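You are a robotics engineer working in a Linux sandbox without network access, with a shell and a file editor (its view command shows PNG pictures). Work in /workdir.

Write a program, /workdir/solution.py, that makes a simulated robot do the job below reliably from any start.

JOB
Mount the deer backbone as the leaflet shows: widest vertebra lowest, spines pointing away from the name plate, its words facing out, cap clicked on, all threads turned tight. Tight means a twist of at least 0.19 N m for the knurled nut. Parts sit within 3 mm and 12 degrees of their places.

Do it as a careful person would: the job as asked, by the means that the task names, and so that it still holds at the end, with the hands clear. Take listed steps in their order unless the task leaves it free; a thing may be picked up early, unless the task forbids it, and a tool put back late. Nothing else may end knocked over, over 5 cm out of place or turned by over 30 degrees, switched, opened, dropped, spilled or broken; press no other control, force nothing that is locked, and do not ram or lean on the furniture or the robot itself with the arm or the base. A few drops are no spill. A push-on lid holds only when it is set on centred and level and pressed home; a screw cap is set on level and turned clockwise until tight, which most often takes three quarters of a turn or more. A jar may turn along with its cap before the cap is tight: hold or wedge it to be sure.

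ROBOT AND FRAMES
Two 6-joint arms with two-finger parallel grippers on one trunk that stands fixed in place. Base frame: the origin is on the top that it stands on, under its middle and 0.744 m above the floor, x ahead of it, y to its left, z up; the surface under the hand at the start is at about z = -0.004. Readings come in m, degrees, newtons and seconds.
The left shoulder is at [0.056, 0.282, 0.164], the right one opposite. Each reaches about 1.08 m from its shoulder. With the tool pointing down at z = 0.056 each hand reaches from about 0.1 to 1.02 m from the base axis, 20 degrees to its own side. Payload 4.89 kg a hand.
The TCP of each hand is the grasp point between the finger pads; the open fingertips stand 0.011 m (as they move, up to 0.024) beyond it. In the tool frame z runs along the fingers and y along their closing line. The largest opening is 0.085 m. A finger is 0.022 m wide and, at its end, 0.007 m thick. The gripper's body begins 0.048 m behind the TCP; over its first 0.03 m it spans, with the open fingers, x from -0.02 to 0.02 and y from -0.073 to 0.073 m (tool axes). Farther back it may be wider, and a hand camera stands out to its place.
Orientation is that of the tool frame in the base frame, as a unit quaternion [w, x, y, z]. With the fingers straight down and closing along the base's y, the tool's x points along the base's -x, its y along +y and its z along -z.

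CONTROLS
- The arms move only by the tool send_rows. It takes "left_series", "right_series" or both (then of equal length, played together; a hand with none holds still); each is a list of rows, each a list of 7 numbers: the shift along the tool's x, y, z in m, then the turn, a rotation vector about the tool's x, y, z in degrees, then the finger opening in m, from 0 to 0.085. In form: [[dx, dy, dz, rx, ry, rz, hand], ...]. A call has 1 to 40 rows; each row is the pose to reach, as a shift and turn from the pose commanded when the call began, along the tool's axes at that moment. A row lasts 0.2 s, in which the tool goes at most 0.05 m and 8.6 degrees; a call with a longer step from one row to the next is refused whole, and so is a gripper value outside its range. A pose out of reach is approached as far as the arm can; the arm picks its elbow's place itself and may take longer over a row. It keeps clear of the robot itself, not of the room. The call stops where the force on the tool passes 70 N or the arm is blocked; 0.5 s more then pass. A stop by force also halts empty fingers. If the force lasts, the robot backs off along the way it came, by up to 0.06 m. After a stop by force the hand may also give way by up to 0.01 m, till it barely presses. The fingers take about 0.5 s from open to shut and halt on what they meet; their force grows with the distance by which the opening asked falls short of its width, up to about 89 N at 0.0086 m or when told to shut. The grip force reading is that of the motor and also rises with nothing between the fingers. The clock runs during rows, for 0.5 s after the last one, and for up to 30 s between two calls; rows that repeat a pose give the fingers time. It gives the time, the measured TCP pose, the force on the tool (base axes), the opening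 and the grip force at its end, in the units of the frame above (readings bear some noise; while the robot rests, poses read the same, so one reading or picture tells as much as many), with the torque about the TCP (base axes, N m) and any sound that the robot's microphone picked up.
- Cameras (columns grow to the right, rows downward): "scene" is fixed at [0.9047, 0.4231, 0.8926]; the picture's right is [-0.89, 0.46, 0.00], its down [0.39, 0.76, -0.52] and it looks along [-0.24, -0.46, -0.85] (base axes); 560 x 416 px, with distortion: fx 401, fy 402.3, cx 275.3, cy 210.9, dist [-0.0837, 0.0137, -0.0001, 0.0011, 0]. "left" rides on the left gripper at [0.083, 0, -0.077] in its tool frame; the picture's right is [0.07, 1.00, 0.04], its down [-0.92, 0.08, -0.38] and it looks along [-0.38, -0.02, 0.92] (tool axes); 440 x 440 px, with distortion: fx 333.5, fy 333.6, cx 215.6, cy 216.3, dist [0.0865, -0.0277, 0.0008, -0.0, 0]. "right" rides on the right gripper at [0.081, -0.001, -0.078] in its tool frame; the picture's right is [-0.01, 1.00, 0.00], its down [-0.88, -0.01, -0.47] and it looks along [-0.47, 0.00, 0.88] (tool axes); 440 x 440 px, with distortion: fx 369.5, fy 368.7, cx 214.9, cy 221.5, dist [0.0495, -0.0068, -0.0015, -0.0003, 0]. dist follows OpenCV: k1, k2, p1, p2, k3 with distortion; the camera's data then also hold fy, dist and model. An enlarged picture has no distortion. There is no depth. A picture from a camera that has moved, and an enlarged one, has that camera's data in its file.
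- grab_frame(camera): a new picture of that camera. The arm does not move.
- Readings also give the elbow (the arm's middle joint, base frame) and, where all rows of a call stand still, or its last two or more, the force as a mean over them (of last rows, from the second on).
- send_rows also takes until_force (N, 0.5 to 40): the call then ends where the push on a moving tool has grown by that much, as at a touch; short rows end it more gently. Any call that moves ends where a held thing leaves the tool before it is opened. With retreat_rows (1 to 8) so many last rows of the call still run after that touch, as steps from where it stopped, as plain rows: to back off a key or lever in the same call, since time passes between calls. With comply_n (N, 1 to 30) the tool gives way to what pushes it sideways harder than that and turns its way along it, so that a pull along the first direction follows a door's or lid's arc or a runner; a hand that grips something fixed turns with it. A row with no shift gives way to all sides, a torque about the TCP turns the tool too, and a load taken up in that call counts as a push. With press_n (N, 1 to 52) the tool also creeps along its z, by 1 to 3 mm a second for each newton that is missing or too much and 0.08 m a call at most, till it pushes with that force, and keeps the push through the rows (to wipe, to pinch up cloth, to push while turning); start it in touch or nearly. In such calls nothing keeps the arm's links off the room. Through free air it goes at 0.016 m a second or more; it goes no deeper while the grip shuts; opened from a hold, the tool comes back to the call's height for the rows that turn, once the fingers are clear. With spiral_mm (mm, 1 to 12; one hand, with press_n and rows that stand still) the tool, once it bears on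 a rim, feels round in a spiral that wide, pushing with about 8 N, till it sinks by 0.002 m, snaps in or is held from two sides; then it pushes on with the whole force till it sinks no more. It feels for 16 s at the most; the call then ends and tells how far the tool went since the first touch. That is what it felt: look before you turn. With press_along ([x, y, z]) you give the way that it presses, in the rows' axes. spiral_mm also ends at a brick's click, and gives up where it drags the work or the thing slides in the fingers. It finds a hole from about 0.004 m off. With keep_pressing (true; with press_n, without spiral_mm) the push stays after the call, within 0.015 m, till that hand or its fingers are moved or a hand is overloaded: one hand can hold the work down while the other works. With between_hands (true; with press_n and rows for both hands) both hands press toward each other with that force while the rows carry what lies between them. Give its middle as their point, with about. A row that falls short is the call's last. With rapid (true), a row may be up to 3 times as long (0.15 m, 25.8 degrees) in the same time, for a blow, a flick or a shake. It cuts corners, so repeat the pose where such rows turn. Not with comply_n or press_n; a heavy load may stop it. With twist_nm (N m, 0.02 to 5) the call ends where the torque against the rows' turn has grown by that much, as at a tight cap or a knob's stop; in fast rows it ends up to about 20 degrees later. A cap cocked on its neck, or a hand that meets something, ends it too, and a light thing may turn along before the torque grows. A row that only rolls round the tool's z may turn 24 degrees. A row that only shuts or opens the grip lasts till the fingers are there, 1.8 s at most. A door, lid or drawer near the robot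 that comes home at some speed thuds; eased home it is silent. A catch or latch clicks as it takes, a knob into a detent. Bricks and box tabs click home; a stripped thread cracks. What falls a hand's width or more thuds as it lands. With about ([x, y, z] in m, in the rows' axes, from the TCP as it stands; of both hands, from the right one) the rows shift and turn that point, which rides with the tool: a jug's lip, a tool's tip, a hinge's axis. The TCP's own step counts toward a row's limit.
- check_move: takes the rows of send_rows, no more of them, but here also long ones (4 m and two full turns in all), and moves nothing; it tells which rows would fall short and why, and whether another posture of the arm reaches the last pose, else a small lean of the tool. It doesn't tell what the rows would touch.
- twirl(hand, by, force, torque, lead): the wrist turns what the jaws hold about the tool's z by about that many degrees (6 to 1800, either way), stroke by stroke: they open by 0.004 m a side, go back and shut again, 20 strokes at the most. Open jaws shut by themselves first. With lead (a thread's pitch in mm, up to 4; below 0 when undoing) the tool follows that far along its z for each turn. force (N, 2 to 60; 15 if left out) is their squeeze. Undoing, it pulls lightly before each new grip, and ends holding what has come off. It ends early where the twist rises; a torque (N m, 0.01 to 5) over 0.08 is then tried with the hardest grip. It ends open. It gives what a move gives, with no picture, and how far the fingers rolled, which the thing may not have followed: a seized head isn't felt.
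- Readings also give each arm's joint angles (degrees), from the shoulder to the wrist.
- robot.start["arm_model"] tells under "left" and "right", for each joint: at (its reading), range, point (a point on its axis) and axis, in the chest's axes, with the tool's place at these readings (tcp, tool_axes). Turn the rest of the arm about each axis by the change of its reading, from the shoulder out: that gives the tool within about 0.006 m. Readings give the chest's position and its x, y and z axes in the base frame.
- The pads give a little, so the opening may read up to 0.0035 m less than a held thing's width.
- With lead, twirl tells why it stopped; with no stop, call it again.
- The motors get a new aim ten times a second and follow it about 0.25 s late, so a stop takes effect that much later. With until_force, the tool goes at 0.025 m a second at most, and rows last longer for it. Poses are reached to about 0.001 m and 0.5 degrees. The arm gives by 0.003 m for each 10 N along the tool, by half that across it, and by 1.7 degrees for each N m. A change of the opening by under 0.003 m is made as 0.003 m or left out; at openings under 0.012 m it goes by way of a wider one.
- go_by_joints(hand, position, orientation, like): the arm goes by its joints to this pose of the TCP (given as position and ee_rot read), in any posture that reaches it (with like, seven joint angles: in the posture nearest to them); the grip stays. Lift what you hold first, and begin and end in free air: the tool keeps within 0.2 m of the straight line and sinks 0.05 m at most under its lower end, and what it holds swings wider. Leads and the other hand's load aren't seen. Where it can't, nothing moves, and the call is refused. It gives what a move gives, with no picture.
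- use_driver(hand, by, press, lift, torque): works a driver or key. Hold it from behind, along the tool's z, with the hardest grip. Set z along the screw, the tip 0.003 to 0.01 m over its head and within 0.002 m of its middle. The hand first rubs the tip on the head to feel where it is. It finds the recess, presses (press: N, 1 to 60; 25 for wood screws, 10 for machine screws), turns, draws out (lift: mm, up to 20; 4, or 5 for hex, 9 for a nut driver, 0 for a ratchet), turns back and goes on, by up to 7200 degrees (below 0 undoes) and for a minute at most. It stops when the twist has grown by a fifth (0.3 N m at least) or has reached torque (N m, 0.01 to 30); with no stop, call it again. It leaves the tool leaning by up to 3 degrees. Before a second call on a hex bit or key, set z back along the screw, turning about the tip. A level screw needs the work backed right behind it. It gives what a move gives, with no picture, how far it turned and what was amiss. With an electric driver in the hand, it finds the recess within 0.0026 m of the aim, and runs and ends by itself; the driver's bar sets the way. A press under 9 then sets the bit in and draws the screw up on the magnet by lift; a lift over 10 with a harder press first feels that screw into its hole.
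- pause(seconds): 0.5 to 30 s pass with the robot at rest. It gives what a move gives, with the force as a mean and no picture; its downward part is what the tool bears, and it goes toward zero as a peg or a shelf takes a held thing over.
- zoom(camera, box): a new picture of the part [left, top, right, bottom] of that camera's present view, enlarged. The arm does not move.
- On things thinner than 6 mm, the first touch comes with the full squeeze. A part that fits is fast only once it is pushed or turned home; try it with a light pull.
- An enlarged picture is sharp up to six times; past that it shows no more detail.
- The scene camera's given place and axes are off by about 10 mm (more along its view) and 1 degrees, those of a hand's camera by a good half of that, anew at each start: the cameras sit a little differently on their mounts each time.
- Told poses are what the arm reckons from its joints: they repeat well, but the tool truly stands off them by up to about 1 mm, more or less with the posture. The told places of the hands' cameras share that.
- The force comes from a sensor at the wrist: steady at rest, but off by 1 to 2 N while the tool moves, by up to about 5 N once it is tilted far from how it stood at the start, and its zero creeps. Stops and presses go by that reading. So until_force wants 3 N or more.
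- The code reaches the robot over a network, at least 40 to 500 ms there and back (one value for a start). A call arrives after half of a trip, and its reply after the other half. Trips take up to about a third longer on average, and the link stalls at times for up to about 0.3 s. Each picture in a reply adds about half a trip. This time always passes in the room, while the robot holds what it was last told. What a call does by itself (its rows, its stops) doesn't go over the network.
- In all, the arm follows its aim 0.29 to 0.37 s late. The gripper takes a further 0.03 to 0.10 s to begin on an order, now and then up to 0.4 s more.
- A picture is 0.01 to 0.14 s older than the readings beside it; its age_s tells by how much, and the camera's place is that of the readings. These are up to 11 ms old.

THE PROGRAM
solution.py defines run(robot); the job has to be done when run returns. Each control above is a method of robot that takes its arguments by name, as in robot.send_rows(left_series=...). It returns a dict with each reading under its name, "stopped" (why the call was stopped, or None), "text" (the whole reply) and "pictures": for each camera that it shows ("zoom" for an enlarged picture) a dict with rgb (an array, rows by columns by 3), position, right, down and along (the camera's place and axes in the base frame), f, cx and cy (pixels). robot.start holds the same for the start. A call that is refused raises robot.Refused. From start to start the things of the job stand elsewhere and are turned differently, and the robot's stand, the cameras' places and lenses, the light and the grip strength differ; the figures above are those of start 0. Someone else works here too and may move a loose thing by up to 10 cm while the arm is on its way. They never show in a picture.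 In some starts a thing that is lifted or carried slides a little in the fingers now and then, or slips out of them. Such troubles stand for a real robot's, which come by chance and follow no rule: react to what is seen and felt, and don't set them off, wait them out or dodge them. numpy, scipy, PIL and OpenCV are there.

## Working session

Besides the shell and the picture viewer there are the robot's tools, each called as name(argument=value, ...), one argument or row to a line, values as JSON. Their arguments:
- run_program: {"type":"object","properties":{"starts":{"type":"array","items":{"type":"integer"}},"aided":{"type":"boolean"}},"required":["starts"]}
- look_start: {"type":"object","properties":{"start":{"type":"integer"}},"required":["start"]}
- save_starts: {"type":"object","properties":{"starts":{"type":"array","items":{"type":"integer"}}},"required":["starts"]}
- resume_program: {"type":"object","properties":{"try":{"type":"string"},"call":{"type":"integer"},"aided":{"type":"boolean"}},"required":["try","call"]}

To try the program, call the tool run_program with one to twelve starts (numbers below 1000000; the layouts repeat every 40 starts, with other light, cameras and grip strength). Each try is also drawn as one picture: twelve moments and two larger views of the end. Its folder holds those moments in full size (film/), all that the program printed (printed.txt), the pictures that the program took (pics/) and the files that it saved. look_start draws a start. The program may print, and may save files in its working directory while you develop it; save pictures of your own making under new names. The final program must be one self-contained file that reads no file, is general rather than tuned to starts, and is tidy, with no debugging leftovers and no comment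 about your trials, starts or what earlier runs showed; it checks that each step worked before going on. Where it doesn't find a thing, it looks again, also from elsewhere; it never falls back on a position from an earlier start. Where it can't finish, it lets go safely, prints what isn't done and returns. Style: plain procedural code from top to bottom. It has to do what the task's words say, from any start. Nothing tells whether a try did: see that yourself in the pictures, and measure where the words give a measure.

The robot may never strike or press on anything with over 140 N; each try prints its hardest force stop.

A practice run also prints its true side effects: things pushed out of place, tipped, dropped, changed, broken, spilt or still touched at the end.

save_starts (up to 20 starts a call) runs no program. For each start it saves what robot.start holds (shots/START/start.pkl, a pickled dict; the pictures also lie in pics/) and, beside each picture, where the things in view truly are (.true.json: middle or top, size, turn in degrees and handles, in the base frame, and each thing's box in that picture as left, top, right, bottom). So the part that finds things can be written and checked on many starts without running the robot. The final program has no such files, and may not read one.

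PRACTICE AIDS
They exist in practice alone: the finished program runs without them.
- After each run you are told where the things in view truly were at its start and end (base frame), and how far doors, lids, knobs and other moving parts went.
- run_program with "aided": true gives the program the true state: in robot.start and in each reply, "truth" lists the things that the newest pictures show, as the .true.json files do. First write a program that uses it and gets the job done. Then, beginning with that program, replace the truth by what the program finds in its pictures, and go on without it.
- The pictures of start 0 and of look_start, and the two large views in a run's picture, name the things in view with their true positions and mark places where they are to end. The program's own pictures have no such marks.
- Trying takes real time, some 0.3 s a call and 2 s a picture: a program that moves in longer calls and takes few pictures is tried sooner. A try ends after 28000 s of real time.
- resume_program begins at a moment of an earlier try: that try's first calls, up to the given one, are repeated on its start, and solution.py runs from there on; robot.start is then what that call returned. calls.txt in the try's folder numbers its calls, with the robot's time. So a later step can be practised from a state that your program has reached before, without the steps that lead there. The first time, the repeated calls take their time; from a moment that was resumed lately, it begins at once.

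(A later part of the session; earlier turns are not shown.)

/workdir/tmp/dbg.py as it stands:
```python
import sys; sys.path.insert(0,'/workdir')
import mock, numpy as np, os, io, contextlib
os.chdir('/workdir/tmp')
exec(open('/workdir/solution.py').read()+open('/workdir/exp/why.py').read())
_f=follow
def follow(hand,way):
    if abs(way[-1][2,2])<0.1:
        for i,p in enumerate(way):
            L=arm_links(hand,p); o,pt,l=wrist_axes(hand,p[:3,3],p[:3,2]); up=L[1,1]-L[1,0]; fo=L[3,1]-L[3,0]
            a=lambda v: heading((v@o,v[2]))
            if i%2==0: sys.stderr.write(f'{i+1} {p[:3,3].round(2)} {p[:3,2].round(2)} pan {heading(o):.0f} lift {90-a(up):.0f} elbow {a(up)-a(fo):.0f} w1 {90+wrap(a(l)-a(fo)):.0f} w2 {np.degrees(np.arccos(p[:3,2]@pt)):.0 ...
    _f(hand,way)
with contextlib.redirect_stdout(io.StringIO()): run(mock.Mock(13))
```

```bash
cd /workdir && ls && wc -l src/*.py && cat build.sh && cat exp/e21.py
```

```text
__pycache__
all.sh
build.sh
dev.py
ds.py
ed.py
exp
lg.sh
lv.py
mock.py
mont.py
mx.sh
old
opt.py
pics
res.py
runs
shots
sim.py
solution.py
src
start0
tmp
tq.sh
   103 src/a_base.py
   194 src/b_things.py
   368 src/c_arm.py
    74 src/d_look.py
   175 src/e_fit.py
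   221 src/f_find.py
   223 src/g_survey.py
   209 src/h_plan.py
    92 src/i_leaflet.py
   429 src/j_work.py
  2088 total
#!/bin/bash
# build.sh            -> clean solution;  build.sh dbg [exp.py] -> with the development log
cd /workdir; if [ "$1" = dbg ]; then cat src/*.py $2 exp/dbg.py > solution.py; else cat src/*.py > solution.py; fi; python -m py_compile solution.py && wc -l solution.py


class Done(Exception):
    pass


def spill_plan(part, tilt, lean_to, height):
    cloud = obstacles(part['name'])
    for grasp, hand in itertools.product(grasps(part), sorted(HANDS, key=lambda h: -SIDE[h] * centre(part)[1])):
        g = grasp['pose']
        if round(lean(-g[:3, 2]) * np.sign(g[2, 0])) != tilt or part['kind'] == 'plate' and g[1, 0] > 0:
            continue
        if picking_cost(hand, part, part['pose'], grasp, cloud) < 9:
            for rests, az in itertools.product(free_rests(part, centre(part), np.eye(4)), range(0, 360, 30)):
                pose = hand_down(np.r_[centre(part, rests[0])[:2], state['board_z'] + height], az, lean_to) @ shift(z=-0.02)
                if strain(hand, [pose], grasp['gap'], cloud) < 2:
                    return {'cost': 0, 'hand': hand, 'grasp': grasp, 'rest': pose, 'poses': picking_poses(part['pose'], grasp) + [pose]}


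def spill_down(hand, part, grasp, held, pose):
    travel_to(hand, pose)
    if pose[2, 3] > 0.13:
        state['gap'][hand] = grasp['gap']
        slide(hand, shift(*0.06 * unit((things['board']['pose'][:3, 3] - pose[:3, 3]) * [1, 1, 0]) + 0.09 * EZ) @ pose)
    set_gap(hand, grasp['gap'])
    state['load'][hand] = None
    lose(part, tool(hand) @ inverse(grasp['pose']))
    raise Done


def insert_stub(hand, part, grasp, held, spin):
    measure_hold(hand, part, held)
    rest = shift(z=-0.06) @ tool(hand) @ held
    set_down(hand, part, grasp, held, rest)
    raise Done


def attempts(part, count):
    for k in range(count):
        try:
            try_mounting(part)
        except Trouble as trouble:
            print('  Trouble:', str(trouble)[:60])
        except Done:
            return k + 1
        if part['mounted']:
            return k + 1


def run(robot):
    global make_plan, set_down, insert
    wake_up(robot)
    real = make_plan, set_down, insert
    rng = np.random.default_rng(int(1e4 * tool('left')[0, 3]))
    if not persist(survey, state, 'surveyed', 1):
        return
    a, b, c = 1 + rng.permutation(6)[:3]
    for name, tilt, lean_to, height in (('nut', -36, 90, 0.085), (f'vertebra {a}', -25, 105, 0.125), ('name plate', 25, -35, 0.06), (f'vertebra {b}', 0, 0, 0.25),
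                                        ('cork disc 4', 0, 0, 0.2), ('cap', -90, 0, 0.2), (f'vertebra {c}', 0, 0, 0.15)):
        part = things[name]
        make_plan, set_down = lambda part: spill_plan(part, tilt, lean_to, height), spill_down
        spilt = attempts(part, 3)
        make_plan, set_down, insert = real[0], real[1], real[2] if part['kind'] == 'plate' else insert_stub
        print(name, 'recovered in', attempts(part, 9) if spilt else 'NOT SPILT')
```

```bash
cd /workdir && cat src/h_plan.py
```

```text
# ---------------------------------------------------------------- choosing a hand and a grasp

# How each kind is set down: the right way, and halfway there from upside down. From halfway, the plate sinks on its back.
ATTITUDES = {kind: [turn(EX, tip) for tip in tips]
             for kind, tips in {'bone': (0, 90), 'disc': (0, 0), 'nut': (0, 90), 'cap': (90, 90), 'plate': (0, -9)}.items()}


def grasp_families(part):
    """For each: where the pads touch, the width there, azimuths, tilts, final tilts, and how far the tips go past in mm."""
    (width, depth, height), mid, all_round = size(part), shift(*middle(part)), range(0, 360, 15)
    return {
        'bone': [(mid, depth, (0, 180), (0, 25, -25, 45, -45, 180), (0,), (height / 2 / MM - 3, 6)),
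                 (shift(z=height - 2.5 * MM), 0.027 * state['scale'], (60, 90, 120, 240, 270, 300), (0, 20, -20, 40, -40), (), (4, 1)),
                 (mid @ shift(y=depth / 2 - 4 * MM), 4.4 * MM, (90, 270), (56, -124, 62, -118, 48, -132, 90, -90), (), (3,))],
        'disc': [(mid, width, all_round, (0, 20, -20), (0,), (6, 3.5, 1.2))],
        'nut': [(shift(z=0.63 * height), width, all_round, (0, 18, -18, 36, -36, 50, 56, 90), (0,), (5.5, 3.5, 2)),
                (shift(z=0.45 * height), width, all_round, (-124, -128, 180), (), (3.5, 2))],
        'cap': [(shift(z=0.45 * height), width, all_round[::2], (-90, -70, -55, -110, 90, 70, 110, 57), (-90, -70, -55), (5.5, 3.5, 2)),
                (mid @ turn(EX, -90), height, (0, 180), (0,), (), (5.5, 3.5))],
        'plate': [(shift(z=0.75 * height), width, (-90, 90), (-25, -32, -18, -40, 0, 15, -10, 25, 55, 90),
                   (-25, -32, -18, -40, 55), (7, 1, -1.5, -3.2, -4.5))],
    }[part['kind']]


def grasps(part):
    """The ways to hold a part, cheapest first. Each gives the tool's pose in the part's frame.

    A grasp is 'final' if the part can be mounted in it; the others only serve to set it down in a better way.
    """
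    if 'grasps' not in part:
        kind, options = part['kind'], []
        for touch, span, azimuths, tilts, finals, bites in grasp_families(part):
            for azimuth, tilt, bite, aside, slack in itertools.product(azimuths, tilts, bites, (0, 4, -4, 7, -7), (13, 7)):
                pose = touch @ hand_down((0, 0, 0), azimuth, tilt) @ shift(aside * MM, 0, bite * MM - fingertip(span))
                cost = (0.3 * tilts.index(tilt) + 0.8 * bites.index(bite) + 0.25 * abs(aside)
                        + 3 * (kind == 'bone' and abs(aside) > 5) + (slack < 10) + 2 * (not finals))
                options.append({'pose': pose, 'width': span, 'gap': span + slack * MM, 'cost': cost,
                                'final': tilt in finals and (kind != 'plate' or azimuth * tilt > 0)})
        part['grasps'] = sorted(options, key=lambda grasp: grasp['cost'])
    return part['grasps']


def floor_room(part, pose, grasp, margin=2.5 * MM):
    """How far the fingertips stay above the board or the table while they close on the part at this pose."""
    points = cloud_of(part, pose)[:, :3]
    error = (points[:, 2] - ground(points, -MM)).min()
    tips = [line([-0.011, y, fingertip(gap)], [0.011, y, fingertip(gap)], 0.004)
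            for gap in (grasp['gap'], grasp['width']) for side in (-1, 1) for y in side * (gap / 2 + np.array([0, 0.0075]))]
    tips = carry(pose @ grasp['pose'], np.vstack(tips))
    return (tips[:, 2] - ground(tips, margin)).min() - (error if abs(error) < 3.5 * MM else 0)


def above(pose, height):
    """A tool pose raised between its own fingers: upward, but not along the line on which they close."""
    return shift(*height * unit(EZ - pose[2, 1] * pose[:3, 1])) @ pose


def strain(hand, poses, gap, cloud):
    """How awkward these poses are for the arm; infinite where one is not possible. The leaflet could be moved."""
    room = min(clearance(hand, pose, gap, cloud) for pose in poses)
    roll = abs(wrist_roll(hand, poses[0]))
    if room < 1.5 * MM or roll > ROLL_LIMIT - 9:
        return np.inf
    if not any(waiting_places(OTHER[hand], poses, cloud_of(things['leaflet'], things['leaflet']['pose']), 0.045)):
        return np.inf
    reach = np.linalg.norm(poses[0][:2, 3] - state['shoulder'][hand][:2])
    return (max(0, 5 - room / MM) / 2 + (roll / 160) ** 2 / 2 + 6 * max(0, reach - 0.65) + 0.3 * (hand not in state['stand_z'])
            + 3 * hinders(things['leaflet']['pose'], hand, poses))


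def hinders(leaflet_pose, hand, poses):
    cloud = cloud_of(things['leaflet'], leaflet_pose)
    return any(-1 < clearance(hand, pose, 0.06, cloud) < 1.5 * MM for pose in poses)


def entry(part):
    """Where a part first meets the rod or the slot, in the stand's frame."""
    return shift(*state['scale'] * np.array([0, SLOT_Y, SLOT_TOP] if part['kind'] == 'plate' else [0, 0, ROD_TOP]))


def way_down(part, grasp_pose):
    """How far the hand can take a part down from its entry: to its seat, or till the rod nears the palm."""
    way = entry(part)[2, 3] - seat(part)[2, 3]
    if part['name'] not in STACK:
        return way
    overhang = max(0, fingertip(size(part)[1]) - grasp_pose[2, 3] + 1.5 * MM)
    return min(way - overhang - (NUT_THREAD + MM) * (part['kind'] == 'nut'), 0.043 + grasp_pose[2, 3])


def spying(part, pose):
    """From the tool's pose at the entry, a pose from which its camera sees both the part and its goal."""
    aside = {'plate': 0.0, 'cap': 0.0}.get(part['kind'], -0.028) * pose[:3, 0] * [1, 1, 0]
    aside -= {'bone': 0.018, 'plate': 0.005}.get(part['kind'], 0) * things['stand']['pose'][:3, 1]
    return shift(*(aside + (0.022 if part['kind'] == 'plate' else 0.014) * EZ)) @ pose


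def mounting_poses(part, grasp_pose, spin):
    pose = things['stand']['pose'] @ entry(part) @ turn(EZ, spin) @ grasp_pose
    return [shift(z=-way_down(part, grasp_pose)) @ pose, spying(part, pose)]


def picking_poses(pose, grasp):
    return [pose @ grasp['pose'], above(pose @ grasp['pose'], 0.06)]


def suits(part, pose, grasp):
    """Whether the hand is above the part and off the ground. On a plate that lies flat, the pads must all but touch it."""
    hand = pose @ grasp['pose']
    least, most = (0.2 * MM, 1.2 * MM) if part['kind'] == 'plate' and abs(pose[2, 1]) > 0.998 else (1.4 * MM, 1)
    return lean(-hand[:3, 2]) <= 65 and abs(hand[2, 1]) <= 0.4 and least < floor_room(part, pose, grasp) < most


def picking_cost(hand, part, pose, grasp, cloud):
    if not suits(part, pose, grasp):
        return np.inf
    failures = sum(hand == earlier and apart(tried, grasp['pose'])[1] < 20 for earlier, tried in part['failed'])
    cloud = np.vstack([cloud, cloud_of(part, pose)])
    return grasp['cost'] + 1.5 * failures + strain(hand, picking_poses(pose, grasp), grasp['gap'], cloud)


def mounting_plan(part, pose, endings):
    """The best way to take the part from this pose straight to the stand; None if there is none."""
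    cloud, best = obstacles(part['name'], *part['movable']), None
    at_stand = obstacles(*PARTS, *part['movable'], 'stand') if part['name'] in STACK else cloud
    for (number, grasp), hand in itertools.product(enumerate(grasps(part)), HANDS):
        limit = best['cost'] if best else 30
        cost = picking_cost(hand, part, pose, grasp, cloud) if grasp['final'] and grasp['cost'] < limit else np.inf
        if cost >= limit:
            continue
        if (number, hand) not in endings:
            endings[number, hand] = min((strain(hand, mounting_poses(part, grasp['pose'], spin), grasp['gap'], at_stand), spin)
                                        for spin in range(0, 360 if part['kind'] in ROUND else 1, 20))
        ending, spin = endings[number, hand]
        if cost + ending < limit:
            best = {'cost': cost + ending, 'hand': hand, 'grasp': grasp, 'spin': spin,
                    'poses': picking_poses(pose, grasp) + mounting_poses(part, grasp['pose'], spin)}
    return best


def free_rests(part, near, attitude):
    """Poses in which the part could rest on the board in this attitude, in the roomiest places near a point."""
    board, cloud = things['board'], obstacles(part['name'])
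    places = carry(board['pose'], [[x, y, 0] for x in np.arange(-0.32, 0.33, 0.04) for y in (-0.08, -0.04, 0, 0.04, 0.08)])
    room = (cdist(places[:, :2], cloud[:, :2]) - cloud[:, 3] - 0.3 * np.minimum(cloud[:, 2], 0.25)).min(1)
    order = np.argsort(0.15 * np.linalg.norm(places - near, axis=1) - np.minimum(room, 0.1))
    rest = attitude @ shift(*-middle(part))
    rest, chosen = shift(z=-cloud_of(part, rest)[:, 2].min()) @ rest, []
    for place in places[order][room[order] > max(size(part)) / 2 + 0.012]:
        if len(chosen) < 4 and all(np.linalg.norm(place - other) > 0.1 for other in chosen):
            chosen.append(place)
    return [[upright(place, yaw) @ rest for yaw in range(0, 360, 30)] for place in chosen]


def spun(part, rest, grasp):
    """A round part's rest, turned about its own axis so that the hand is on top if it lies on its side."""
    return rest @ turn(EZ, 90 - heading(-grasp['pose'][:3, 2])) if part['kind'] in ROUND else rest


def picks(part, pose, rest, cloud, count):
    """The first few ways to take the part at this pose that also serve to bring it to this rest: cost, hand and grasp."""
    found = ((picking_cost(hand, part, pose, grasp, cloud), hand, grasp) for grasp in grasps(part)
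             if suits(part, pose, grasp) and suits(part, spun(part, rest, grasp), grasp) for hand in HANDS)
    return sorted(itertools.islice((pick for pick in found if pick[0] < 30), count), key=lambda pick: pick[0])


def moving_plan(part, attitude, onward_cost):
    """A way to set the part down in this attitude where it can be taken better; None if there is none."""
    cloud, places = obstacles(part['name'], *part['movable']), free_rests(part, centre(part), attitude)
    ways = picks(part, part['pose'], places[0][0], cloud, 40) if places else []
    for rests in places if ways else []:
        best = None
        for rest in rests:
            onward = onward_cost(rest)
            for cost, hand, grasp in ways:
                limit, goal = best['cost'] if best else 60, spun(part, rest, grasp)
                cost += 4 + onward
                cost += picking_cost(hand, part, goal, grasp, cloud) - grasp['cost'] if cost < limit else 0
                if cost < limit:
                    best = {'cost': cost, 'hand': hand, 'grasp': grasp, 'rest': goal,
                            'poses': picking_poses(part['pose'], grasp) + picking_poses(goal, grasp)}
        if best:
            return best
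    return None


def make_plan(part):
    """The best way to deal with the part; None if there is none.

    A part that lies upside down is righted in two steps. It may first have to be turned to face another way.
    """
    pose, endings, (right, halfway) = part['pose'], {}, ATTITUDES[part['kind']]

    def mounting_cost(rest):
        return (mounting_plan(part, rest, endings) or {'cost': np.inf})['cost']

    def tipping_cost(attitude, rest):
        ways = picks(part, rest, shift(z=0.2) @ attitude, obstacles(part['name'], *part['movable']), 4)
        return ways[0][0] if ways else np.inf

    if is_upside_down(part, pose):
        attitude, plans = halfway, [moving_plan(part, halfway, functools.partial(tipping_cost, right))]
    else:
        attitude, plans = right, [mounting_plan(part, pose, endings)]
        if not plans[0] or plans[0]['cost'] > 12:
            plans.append(moving_plan(part, right, mounting_cost))
    return (min(filter(None, plans), key=lambda plan: plan['cost'], default=None)
            or moving_plan(part, frame(pose[:3, :3]), functools.partial(tipping_cost, attitude)))
```

```bash
cd /workdir && cat src/j_work.py
```

```text
# ---------------------------------------------------------------- picking up and setting down

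SQUEEZE = 5 * MM


def is_holding(hand):
    return opening(hand) > state['gap'][hand] + 1.5 * MM


def view_radius(part):
    return max(size(part)) / 2 + 0.02


def look_closely(hand, part, azimuth):
    """Find the part anew from above, and the board's edge if it lies near."""
    point, radius = centre(part), view_radius(part) + 0.005
    state['gap'][hand] = WIDE_OPEN
    if part['kind'] == 'plate' and lean(part['pose'][:3, 2]) < 45:
        front = heading(-part['pose'][:3, 1]) + np.array([0, -15, 15, -30, 30, -45, 45])
        view = (look(hand, point, radius, 0.25, (30,), front[:3]) or look(hand, point, radius, 0.25, (30, 22), front)
                or look(hand, point, radius, 0.42, (30, 22), front))
    else:
        slants = (30, 20) if part['kind'] == 'nut' and is_upside_down(part, part['pose']) else (0, 15, 30)
        view = (look(hand, point, radius, 0.23, slants[:1], (azimuth,)) or look(hand, point, radius, 0.23, slants)
                or look(hand, point, radius, 0.42))
    if view is None:
        raise Trouble(f"the hand cannot get over the {part['name']}")
    if beyond_board(point) > -0.02:
        things['board']['pose'] = refit_board([take(hand)], 0.004)
    score, pose = best_fit(part, [part['pose']], view, 0.008, 1)
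    lose(part)
    note([(score + 0.08 * is_upside_down(part, pose), part, pose)] + recognise([part['kind']], view, project(view, point)))
    if part['pose'] is None:
        raise Trouble(f"the {part['name']} is not where it was")
    return view


def measure_hold(hand, part, guess):
    """The part's pose in the tool's frame, from a picture of it between the fingers; None if it isn't seen there."""
    radius = max(size(part)[0 if part['kind'] == 'plate' else 1:]) / 2 + 0.013
    view = take(hand, centre(part, tool(hand) @ guess), radius)
    view['told'] = inverse(view['tool']) @ view['told']
    pose, support = fit(part, guess, [view], (3 * MM, 1 * MM, 2 * MM, 6, 8, 6), 0.007)
    pose, support = fit(part, pose, [view], (3 * MM, 1 * MM, 2 * MM, 6, 8, 6))
    if support[0] < 0.35:
        return None
    if part['name'] in STACK and np.degrees(np.linalg.norm(pose[:3, 2] - guess[:3, 2])) < 2:
        level = shift(*(centre(part, pose) - centre(part, guess))) @ guess
        pose, support = fit(part, level, [view], (2 * MM, 1 * MM, 1 * MM, 0, 0, 6))
    return pose


def pick_up(hand, part, grasp, top_view):
    """Take the part and lift it. Gives its pose in the tool's frame."""
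    state['gap'][hand] = grasp['gap']
    travel_to(hand, above(part['pose'] @ grasp['pose'], 0.06))
    pose, support = either_way_up(part, [top_view, take(hand, centre(part), view_radius(part))])
    if support[1] < 0.4:
        lose(part)
        raise Trouble(f"the {part['name']} is not where it was")
    if apart(pose, part['pose'])[1] > 90:
        put(part, pose)
        raise Trouble(f"the {part['name']} lies the other way up")
    part['pose'], goal = pose, pose @ grasp['pose']
    if clearance(hand, goal, grasp['gap'], obstacles(part['name'])) < 0.3 * MM or floor_room(part, pose, grasp, MM) < 0.1 * MM:
        raise Trouble(f"there is no room for the fingers round the {part['name']}")
    pinpoint(hand, above(goal, 0.035))
    slide(hand, above(goal, 5 * MM), 0.004, until_force=4)['stopped'] or slide(hand, goal, 0.0015, until_force=4)
    if apart(tool(hand), goal)[0] > 3 * MM:
        raise Trouble(f"the fingers met something on their way to the {part['name']}")
    expected = inverse(tool(hand)) @ pose
    held = measure_hold(hand, part, expected)
    if held is None or np.linalg.norm(centre(part, held) - centre(part, expected)) > 4 * MM:
        raise Trouble(f"the {part['name']} has moved")
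    set_gap(hand, grasp['width'] - SQUEEZE)
    if not is_holding(hand) or opening(hand) > grasp['width'] + 3 * MM:
        raise Trouble(f"the fingers did not close on the {part['name']} properly")
    held = shift(y=-centre(part, held)[1] + centre(part, inverse(grasp['pose']))[1]) @ held
    points = cloud_of(part, held)[:, :3]
    state['load'][hand] = np.array([points.min(0), points.max(0)])
    lose(part)
    if slide(hand, above(goal, 0.06), 0.015)['stopped'] or not is_holding(hand):
        raise Trouble(f"the {part['name']} did not come along")
    return held


def let_go(hand, gap, rise):
    set_gap(hand, gap)
    state['load'][hand] = None
    slide(hand, above(state['aim'][hand], rise), 0.02)


def lower(hand, goal):
    """Go down to the goal and a little past it, or till the load touches."""
    if not slide(hand, shift(z=5 * MM) @ goal, 0.004, until_force=4)['stopped']:
        slide(hand, shift(z=-12 * MM) @ goal, 0.6 * MM, until_force=3)


def set_down(hand, part, grasp, held, rest):
    travel_to(hand, shift(z=0.04) @ rest @ inverse(held))
    seen = measure_hold(hand, part, held)
    lower(hand, rest @ inverse(held if seen is None else seen))
    put(part, rest)
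    let_go(hand, grasp['gap'], 0.06)


def set_aside(hand, part, grasp):
    """Put down a part that could not be mounted: in a free place if one can be reached, else right below the hand."""
    cloud = obstacles()
    goals = [shift(z=0.05) @ rest @ grasp['pose'] for place in free_rests(part, tool(hand)[:3, 3], ATTITUDES[part['kind']][0]) for rest in place
             if strain(hand, picking_poses(rest, grasp), grasp['gap'], cloud) < 3]
    try:
        travel(hand, sorted(goals, key=lambda goal: effort(hand, goal)))
    finally:
        lose(part, tool(hand) @ inverse(grasp['pose']))
        lower(hand, shift(z=state['board_z'] + 0.025 - tool(hand)[2, 3]) @ state['aim'][hand])
        let_go(hand, grasp['gap'], 0.06)


# ---------------------------------------------------------------- mounting

def measure_stand(hand, point, radius, others=()):
    """Fit the stand to pictures of its slate and of the place that matters now, which has the last word."""
    stand, others = things['stand'], riders(things['stand']['pose']) + list(others)
    pose = upright([*stand['pose'][:2, 3], state['stand_z'][hand]], heading(stand['pose'][:3, 0]))
    views = [take(hand, point, radius), take(hand, pose[:3, 3] + 0.02 * EZ, 0.1)]
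    pose, support = fit(stand, pose, views, (5 * MM, 5 * MM, 0.4 * MM, 0, 0, 4), 0.01, others)
    if support.max() < 0.4:
        lose(stand)
        raise Trouble('the stand is not where it was')
    pose, support = fit(stand, pose, views[:1], (1 * MM, 1 * MM, 0.3 * MM, 0, 0, 0.3), 0.0, others)
    put(stand, pose)


def measure_nut(hand, others=()):
    """Place the stand by the nut on its rod. Gives how far the nut is above its seat."""
    nut, stand, below = things['nut'], things['stand'], (things[STACK[-2]], things[STACK[-2]]['pose'])
    view = take(hand, rod_tip() - 0.012 * EZ, 0.032)
    pose, support = fit(nut, nut['pose'], [view], (2 * MM, 2 * MM, 2 * MM, 0, 0, 0), 0.008, [(stand, stand['pose']), below, *others])
    if support[0] < 0.3:
        lose(stand)
        raise Trouble('the stand is not where it was')
    offset = pose[:3, 3] - nut['pose'][:3, 3]
    put(stand, shift(*offset[:2]) @ stand['pose'])
    return offset[2]


def line_up(hand, part, held, spin):
    """Measure the part in the hand and its goal. Gives the tool's pose at the entry, and the part's in the tool."""
    travel_to(hand, spying(part, things['stand']['pose'] @ entry(part) @ turn(EZ, spin) @ inverse(held)))
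    held, rise = measure_hold(hand, part, held), 0.0
    if held is None:
        raise Trouble(f"the {part['name']} does not sit right between the fingers")
    in_hand = [(part, tool(hand) @ held)]
    if part['kind'] == 'cap':
        rise = measure_nut(hand, in_hand)
    elif part['kind'] == 'plate':
        measure_stand(hand, (things['stand']['pose'] @ entry(part))[:3, 3], 0.05, in_hand)
    else:
        measure_stand(hand, rod_tip() - 0.015 * EZ, 0.025, in_hand)
    return shift(z=rise) @ things['stand']['pose'] @ entry(part) @ turn(EZ, spin) @ inverse(held), held


def feel_down(hand, goal, way, enough, step, push, radius):
    """Go this way down from the goal. Where the load catches too soon, back off and try again a little to the side.

    Tells whether it got deep enough.
    """
    for x, y, _ in [(0, 0, 0), *ring(radius, 0, 7)[[0, 3, 6, 2, 5, 1, 4]]]:
        if x or y:
            slide(hand, shift(x, y, tool(hand)[2, 3] - goal[2, 3] + 2.5 * MM) @ goal)
        slide(hand, shift(x, y, -way) @ goal, step, until_force=push)
        if goal[2, 3] - tool(hand)[2, 3] > enough:
            return True
    return False


def thread(hand, part, grasp, held, goal, radius):
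    """Take the part down from its entry and open the fingers. Tells whether it is off the hand."""
    kind, way = part['kind'], way_down(part, inverse(held))
    slide(hand, shift(z=0.012) @ goal, 0.015)
    pinpoint(hand, shift(z=2.5 * MM) @ goal, 0.3 * MM)
    if feel_down(hand, goal, 6 * MM, 4 * MM, 0.8 * MM, {'plate': 10, 'nut': 6, 'cap': 6}.get(kind, 3.5), radius):
        if kind in ('bone', 'disc'):
            feel_down(hand, goal, way, PAST_SHOULDER, 2.5 * MM, 6, 0.8 * MM)
        else:
            slide(hand, shift(z=-way - 2 * MM * (kind != 'nut')) @ goal, way / 9, until_force=6)
    if not is_holding(hand):
        return True
    seen = held if kind == 'cap' else measure_hold(hand, part, held)
    if seen is None or apart(held, seen)[1] > 12:
        return False
    depth = (goal @ held - tool(hand) @ seen)[2, 3]
    if depth < (0.02 if kind == 'bone' else 0.6 * way):
        return False
    set_gap(hand, grasp['gap'])
    if kind == 'bone' and depth < PAST_SHOULDER:
        hanging = measure_hold(hand, part, seen)
        if hanging is not None and apart(hanging, seen)[0] < 5 * MM:
            set_gap(hand, grasp['width'] - SQUEEZE)
            return not is_holding(hand)
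    return True


def insert(hand, part, grasp, held, spin):
    """Put the part on the rod or into the slot, feeling for the opening if it doesn't go in at once."""
    for radius in (1.0, 1.3, 2.0, 1.0):
        goal, held = line_up(hand, part, held, spin)
        try:
            if thread(hand, part, grasp, held, goal, radius * MM):
                state['load'][hand], state['gap'][hand] = None, grasp['gap']
                return
        finally:
            slide(hand, shift(z=goal[2, 3] + 0.02 - tool(hand)[2, 3]) @ state['aim'][hand], 0.004 if is_holding(hand) else 0.02)
    raise Trouble(f"the {part['name']} would not go on")


def is_seated(hand, part):
    """Whether the part is seen in its place: from where the hand is or else from some side."""
    stand = things['stand']
    pose = stand['pose'] @ seat(part) @ shift(z=NUT_THREAD * (part['kind'] == 'nut'))
    others = [(stand, stand['pose'])] + [rider for rider in riders(stand['pose']) if rider[0] is not part]
    point, radius, front = centre(part, pose), view_radius(part), heading(-pose[:3, 1])
    sides = (look(hand, point, radius, 0.25, (50, 35), front + side + np.arange(-45, 46, 15)) for side in (0, 120, 240))
    for view in filter(None, itertools.chain([take(hand, point, radius)], sides)):
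        found, support = fit(part, pose, [view], (0.7 * MM, 0.7 * MM, 3 * MM, 1, 1, 4), 0.004, others)
        if support[0] > 0.42 and apart(found, pose)[0] < 3 * MM:
            return True
    return False


def try_mounting(part):
    """One try at a part. It may only get as far as a better place on the board."""
    if things['stand']['pose'] is None:
        search('stand')
    if part['pose'] is None:
        search(part['name'])
    plan = make_plan(part)
    hand = plan['hand'] if plan else min(state['stand_z'], key=lambda hand: -SIDE[hand] * centre(part)[1])
    if plan and hinders(things['leaflet']['pose'], hand, plan['poses']):
        refuge = leaflet_refuge(plan)
        return part['movable'].clear() if refuge is None else move_leaflet(refuge)
    if hand not in state['stand_z']:
        calibrate(hand)
    view = look_closely(hand, part, heading(plan['poses'][0][:3, 0]) if plan else 0)
    plan = make_plan(part)
    if plan is None:
        raise Trouble(f"no hand can take the {part['name']} where it lies")
    if plan['hand'] != hand or hinders(things['leaflet']['pose'], hand, plan['poses']):
        return
    grasp = plan['grasp']
    try:
        held = pick_up(hand, part, grasp, view)
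        if 'rest' in plan:
            return set_down(hand, part, grasp, held, plan['rest'])
        insert(hand, part, grasp, held, plan['spin'])
    except Trouble:
        part['failed'].append((hand, grasp['pose']))
        if state['load'][hand] is not None and is_holding(hand):
            set_aside(hand, part, grasp)
        else:
            if state['load'][hand] is not None:
                lose(part, tool(hand) @ inverse(grasp['pose']))
            let_go(hand, grasp['gap'], 0.06)
        raise
    if not is_seated(hand, part):
        lose(part, things['stand']['pose'] @ seat(part))
        raise Trouble(f"the {part['name']} is not seen in its place")
    part['mounted'], part['pose'] = True, things['stand']['pose'] @ seat(part)


def persist(step, record, key, tries):
    """Repeat a step till it has noted under this key that it worked. Tells whether it did."""
    for _ in range(tries):
        try:
            step()
        except Trouble as trouble:
            print('Trouble:', trouble)
        if record.get(key):
            return True
    return False


# ---------------------------------------------------------------- tightening the nut and clicking the cap on

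# For each try at the nut: the twist to reach, in N m (0.19 is asked for), and the push as a share of the grip.
TIGHTENINGS = ((0.27, 0.33), (0.25, 0.5), (0.23, 0.22), (0.21, 0.33), (0.2, 0.15))


def over_rod(hand, z, roll):
    return rolled_pose(hand, np.r_[rod_tip()[:2], z], -EZ, roll)


def hover_over_rod(gap, height, roll):
    """Bring the nearest hand that can work there over the rod, and measure the stand. Gives that hand."""
    if things['stand']['pose'] is None:
        search('stand')
    for hand in sorted(state['stand_z'], key=lambda hand: np.linalg.norm(tool(hand)[:3, 3] - rod_tip())):
        state['gap'][hand] = WIDE_OPEN
        if not hinders(things['leaflet']['pose'], hand, [over_rod(hand, rod_tip()[2], 0)]) and travel(
                hand, [over_rod(hand, rod_tip()[2] + height, roll)]):
            measure_stand(hand, rod_tip() - 0.015 * EZ, 0.025)
            state['gap'][hand] = gap
            return hand
    raise Trouble('no hand can get over the rod')


def twist(hand):
    return state['read'][hand + '_ft_torque'][2]


def has_clicked():
    return 'click' in state['heard'] or 'snap' in state['heard']


def bear_down(hand, newtons, free_force, way):
    """Press down till the hand pushes so hard, has sunk this way or hears a click."""
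    floor, clicked = tool(hand)[2, 3] - way, has_clicked()
    for _ in range(60):
        missing = newtons - (force(hand)[2] - free_force)
        if missing < 1 or tool(hand)[2, 3] < floor or has_clicked() != clicked:
            break
        aim = shift(z=-np.clip(GIVE * missing, 0.8 * MM, 2 * MM)) @ state['aim'][hand]
        if slide(hand, aim)['stopped']:
            break
        state['aim'][hand] = aim


def spin_nut(hand, start, stroke, width):
    """Turn the nut down, stroke by stroke from this pose, till it meets the stack."""
    for _ in range(20):
        pinpoint(hand, start)
        free_twist = twist(hand)
        set_gap(hand, width - SQUEEZE)
        if not is_holding(hand):
            raise Trouble('the nut is not between the fingers')
        if roll_by(hand, stroke, twist_nm=0.07)['stopped']:
            roll_by(hand, 6)
        seated = twist(hand) - free_twist > 0.055
        set_gap(hand, width + 9 * MM)
        roll_by(hand, wrist_roll(hand, start) - wrist_roll(hand, tool(hand)))
        if seated:
            break


def tighten_nut(wanted, share):
    """Spin the nut down, then turn it to the twist wanted while bearing on it, so that the stand stays put.

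    The pads have to carry both the push and the twist, so the push is a share of what the grip gives.
    """
    nut, end = things['nut'], ROLL_LIMIT - 7
    width = size(nut)[0]
    hand = hover_over_rod(width + 9 * MM, 0.045, -end)
    z = things['stand']['pose'][2, 3] + seat(nut)[2, 3] + 6 * MM + fingertip(width)
    try:
        pinpoint(hand, over_rod(hand, z + 0.025, -end))
        if slide(hand, over_rod(hand, z, -end), 0.004, until_force=4)['stopped']:
            raise Trouble('the fingers met something on their way to the nut')
        spin_nut(hand, over_rod(hand, z, -end), 2 * end, width)
        free_force, free_twist = force(hand)[2], twist(hand)
        set_gap(hand, 0.0)
        level = state['aim'][hand][2, 3]
        bear_down(hand, share * min(state['read'][hand + '_grip_force'], 55), free_force, 1.5 * MM)
        twists = [0.0, 0.0]
        while len(twists) < 18 and sorted(twists)[-2] < wanted and tool(hand)[2, 3] > z - 4 * MM:
            roll_by(hand, 6 if twists[-1] < wanted else 2)
            twists.append(twist(hand) - free_twist)
        roll_by(hand, -1)
        slide(hand, shift(z=level - state['aim'][hand][2, 3]) @ state['aim'][hand], 0.003)
    finally:
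        let_go(hand, width + 0.02, 0.045)
    nut['tight'] = sorted(twists)[-2] >= wanted and abs(measure_nut(hand)) < 2.5 * MM
    state['heard'] = ''
    lose(things['stand'])


def click_cap():
    """Press the cap home with the palm, the open fingers on either side of the top vertebra.

    The microphone may miss the click, but no push fit withstands the whole push.
    """
    cap = things['cap']
    hand = hover_over_rod(WIDE_OPEN, 0.06, 0)
    measure_nut(hand, [(cap, cap['pose'])])
    z, cloud = cap['pose'][2, 3] + size(cap)[2] - PALM, obstacles('cap', 'nut', 'stand')
    goal = max((over_rod(hand, z, roll) for roll in range(-120, 121, 15)), key=lambda pose: clearance(hand, pose, WIDE_OPEN, cloud))
    pinpoint(hand, shift(z=0.085) @ goal)
    free_force = force(hand)[2]
    try:
        if slide(hand, shift(z=8 * MM) @ goal, 0.005, until_force=4)['stopped']:
            raise Trouble('the hand met something on its way to the cap')
        slide(hand, shift(z=-12 * MM) @ goal, 1.5 * MM, until_force=4)
        bear_down(hand, 55, free_force, 8 * MM)
        bear_down(hand, 15, free_force, 2 * MM)
        pressed = has_clicked() or force(hand)[2] - free_force > 52
    finally:
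        slide(hand, shift(z=0.1) @ goal, 0.008)
    cap['clicked'] = pressed and is_seated(hand, cap)


# ---------------------------------------------------------------- the job

def put_leaflet_back():
    """Slide the leaflet home, or as far toward it as one grip can."""
    leaflet = things['leaflet']
    measure_leaflet()
    if apart(leaflet['pose'], leaflet['home'])[0] > 0.02:
        stops = leaflet_path(leaflet['home'])[:0:-1]
        move_leaflet(next((stop for stop in stops if any(leaflet_grips(leaflet_path(stop)))), stops[0]))
    leaflet['back'] = apart(leaflet['pose'], leaflet['home'])[0] <= 0.02


def run(robot):
    wake_up(robot)
    nut, cap, leaflet = things['nut'], things['cap'], things['leaflet']
    if persist(survey, state, 'surveyed', 1):
        for part in map(things.get, PARTS):
            if not persist(functools.partial(try_mounting, part), part, 'mounted', 9):
                break
            if part is nut and not any(persist(functools.partial(tighten_nut, *way), nut, 'tight', 1) for way in TIGHTENINGS):
                break
            if part is cap:
                persist(click_cap, cap, 'clicked', 3)
        persist(put_leaflet_back, leaflet, 'back', 5)
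    persist(stand_back, state, 'clear', 2)
    undone = [f'the {name} is not mounted' for name in PARTS if not things[name]['mounted']]
    undone += [words for done, words in ((nut.get('tight'), 'the nut is not tight'), (cap.get('clicked'), 'the cap has not clicked'),
                                         (leaflet.get('back'), 'the leaflet was not seen back in its place')) if not done]
    print('Not done: ' + '; '.join(undone) if undone else 'The backbone is mounted.')
```

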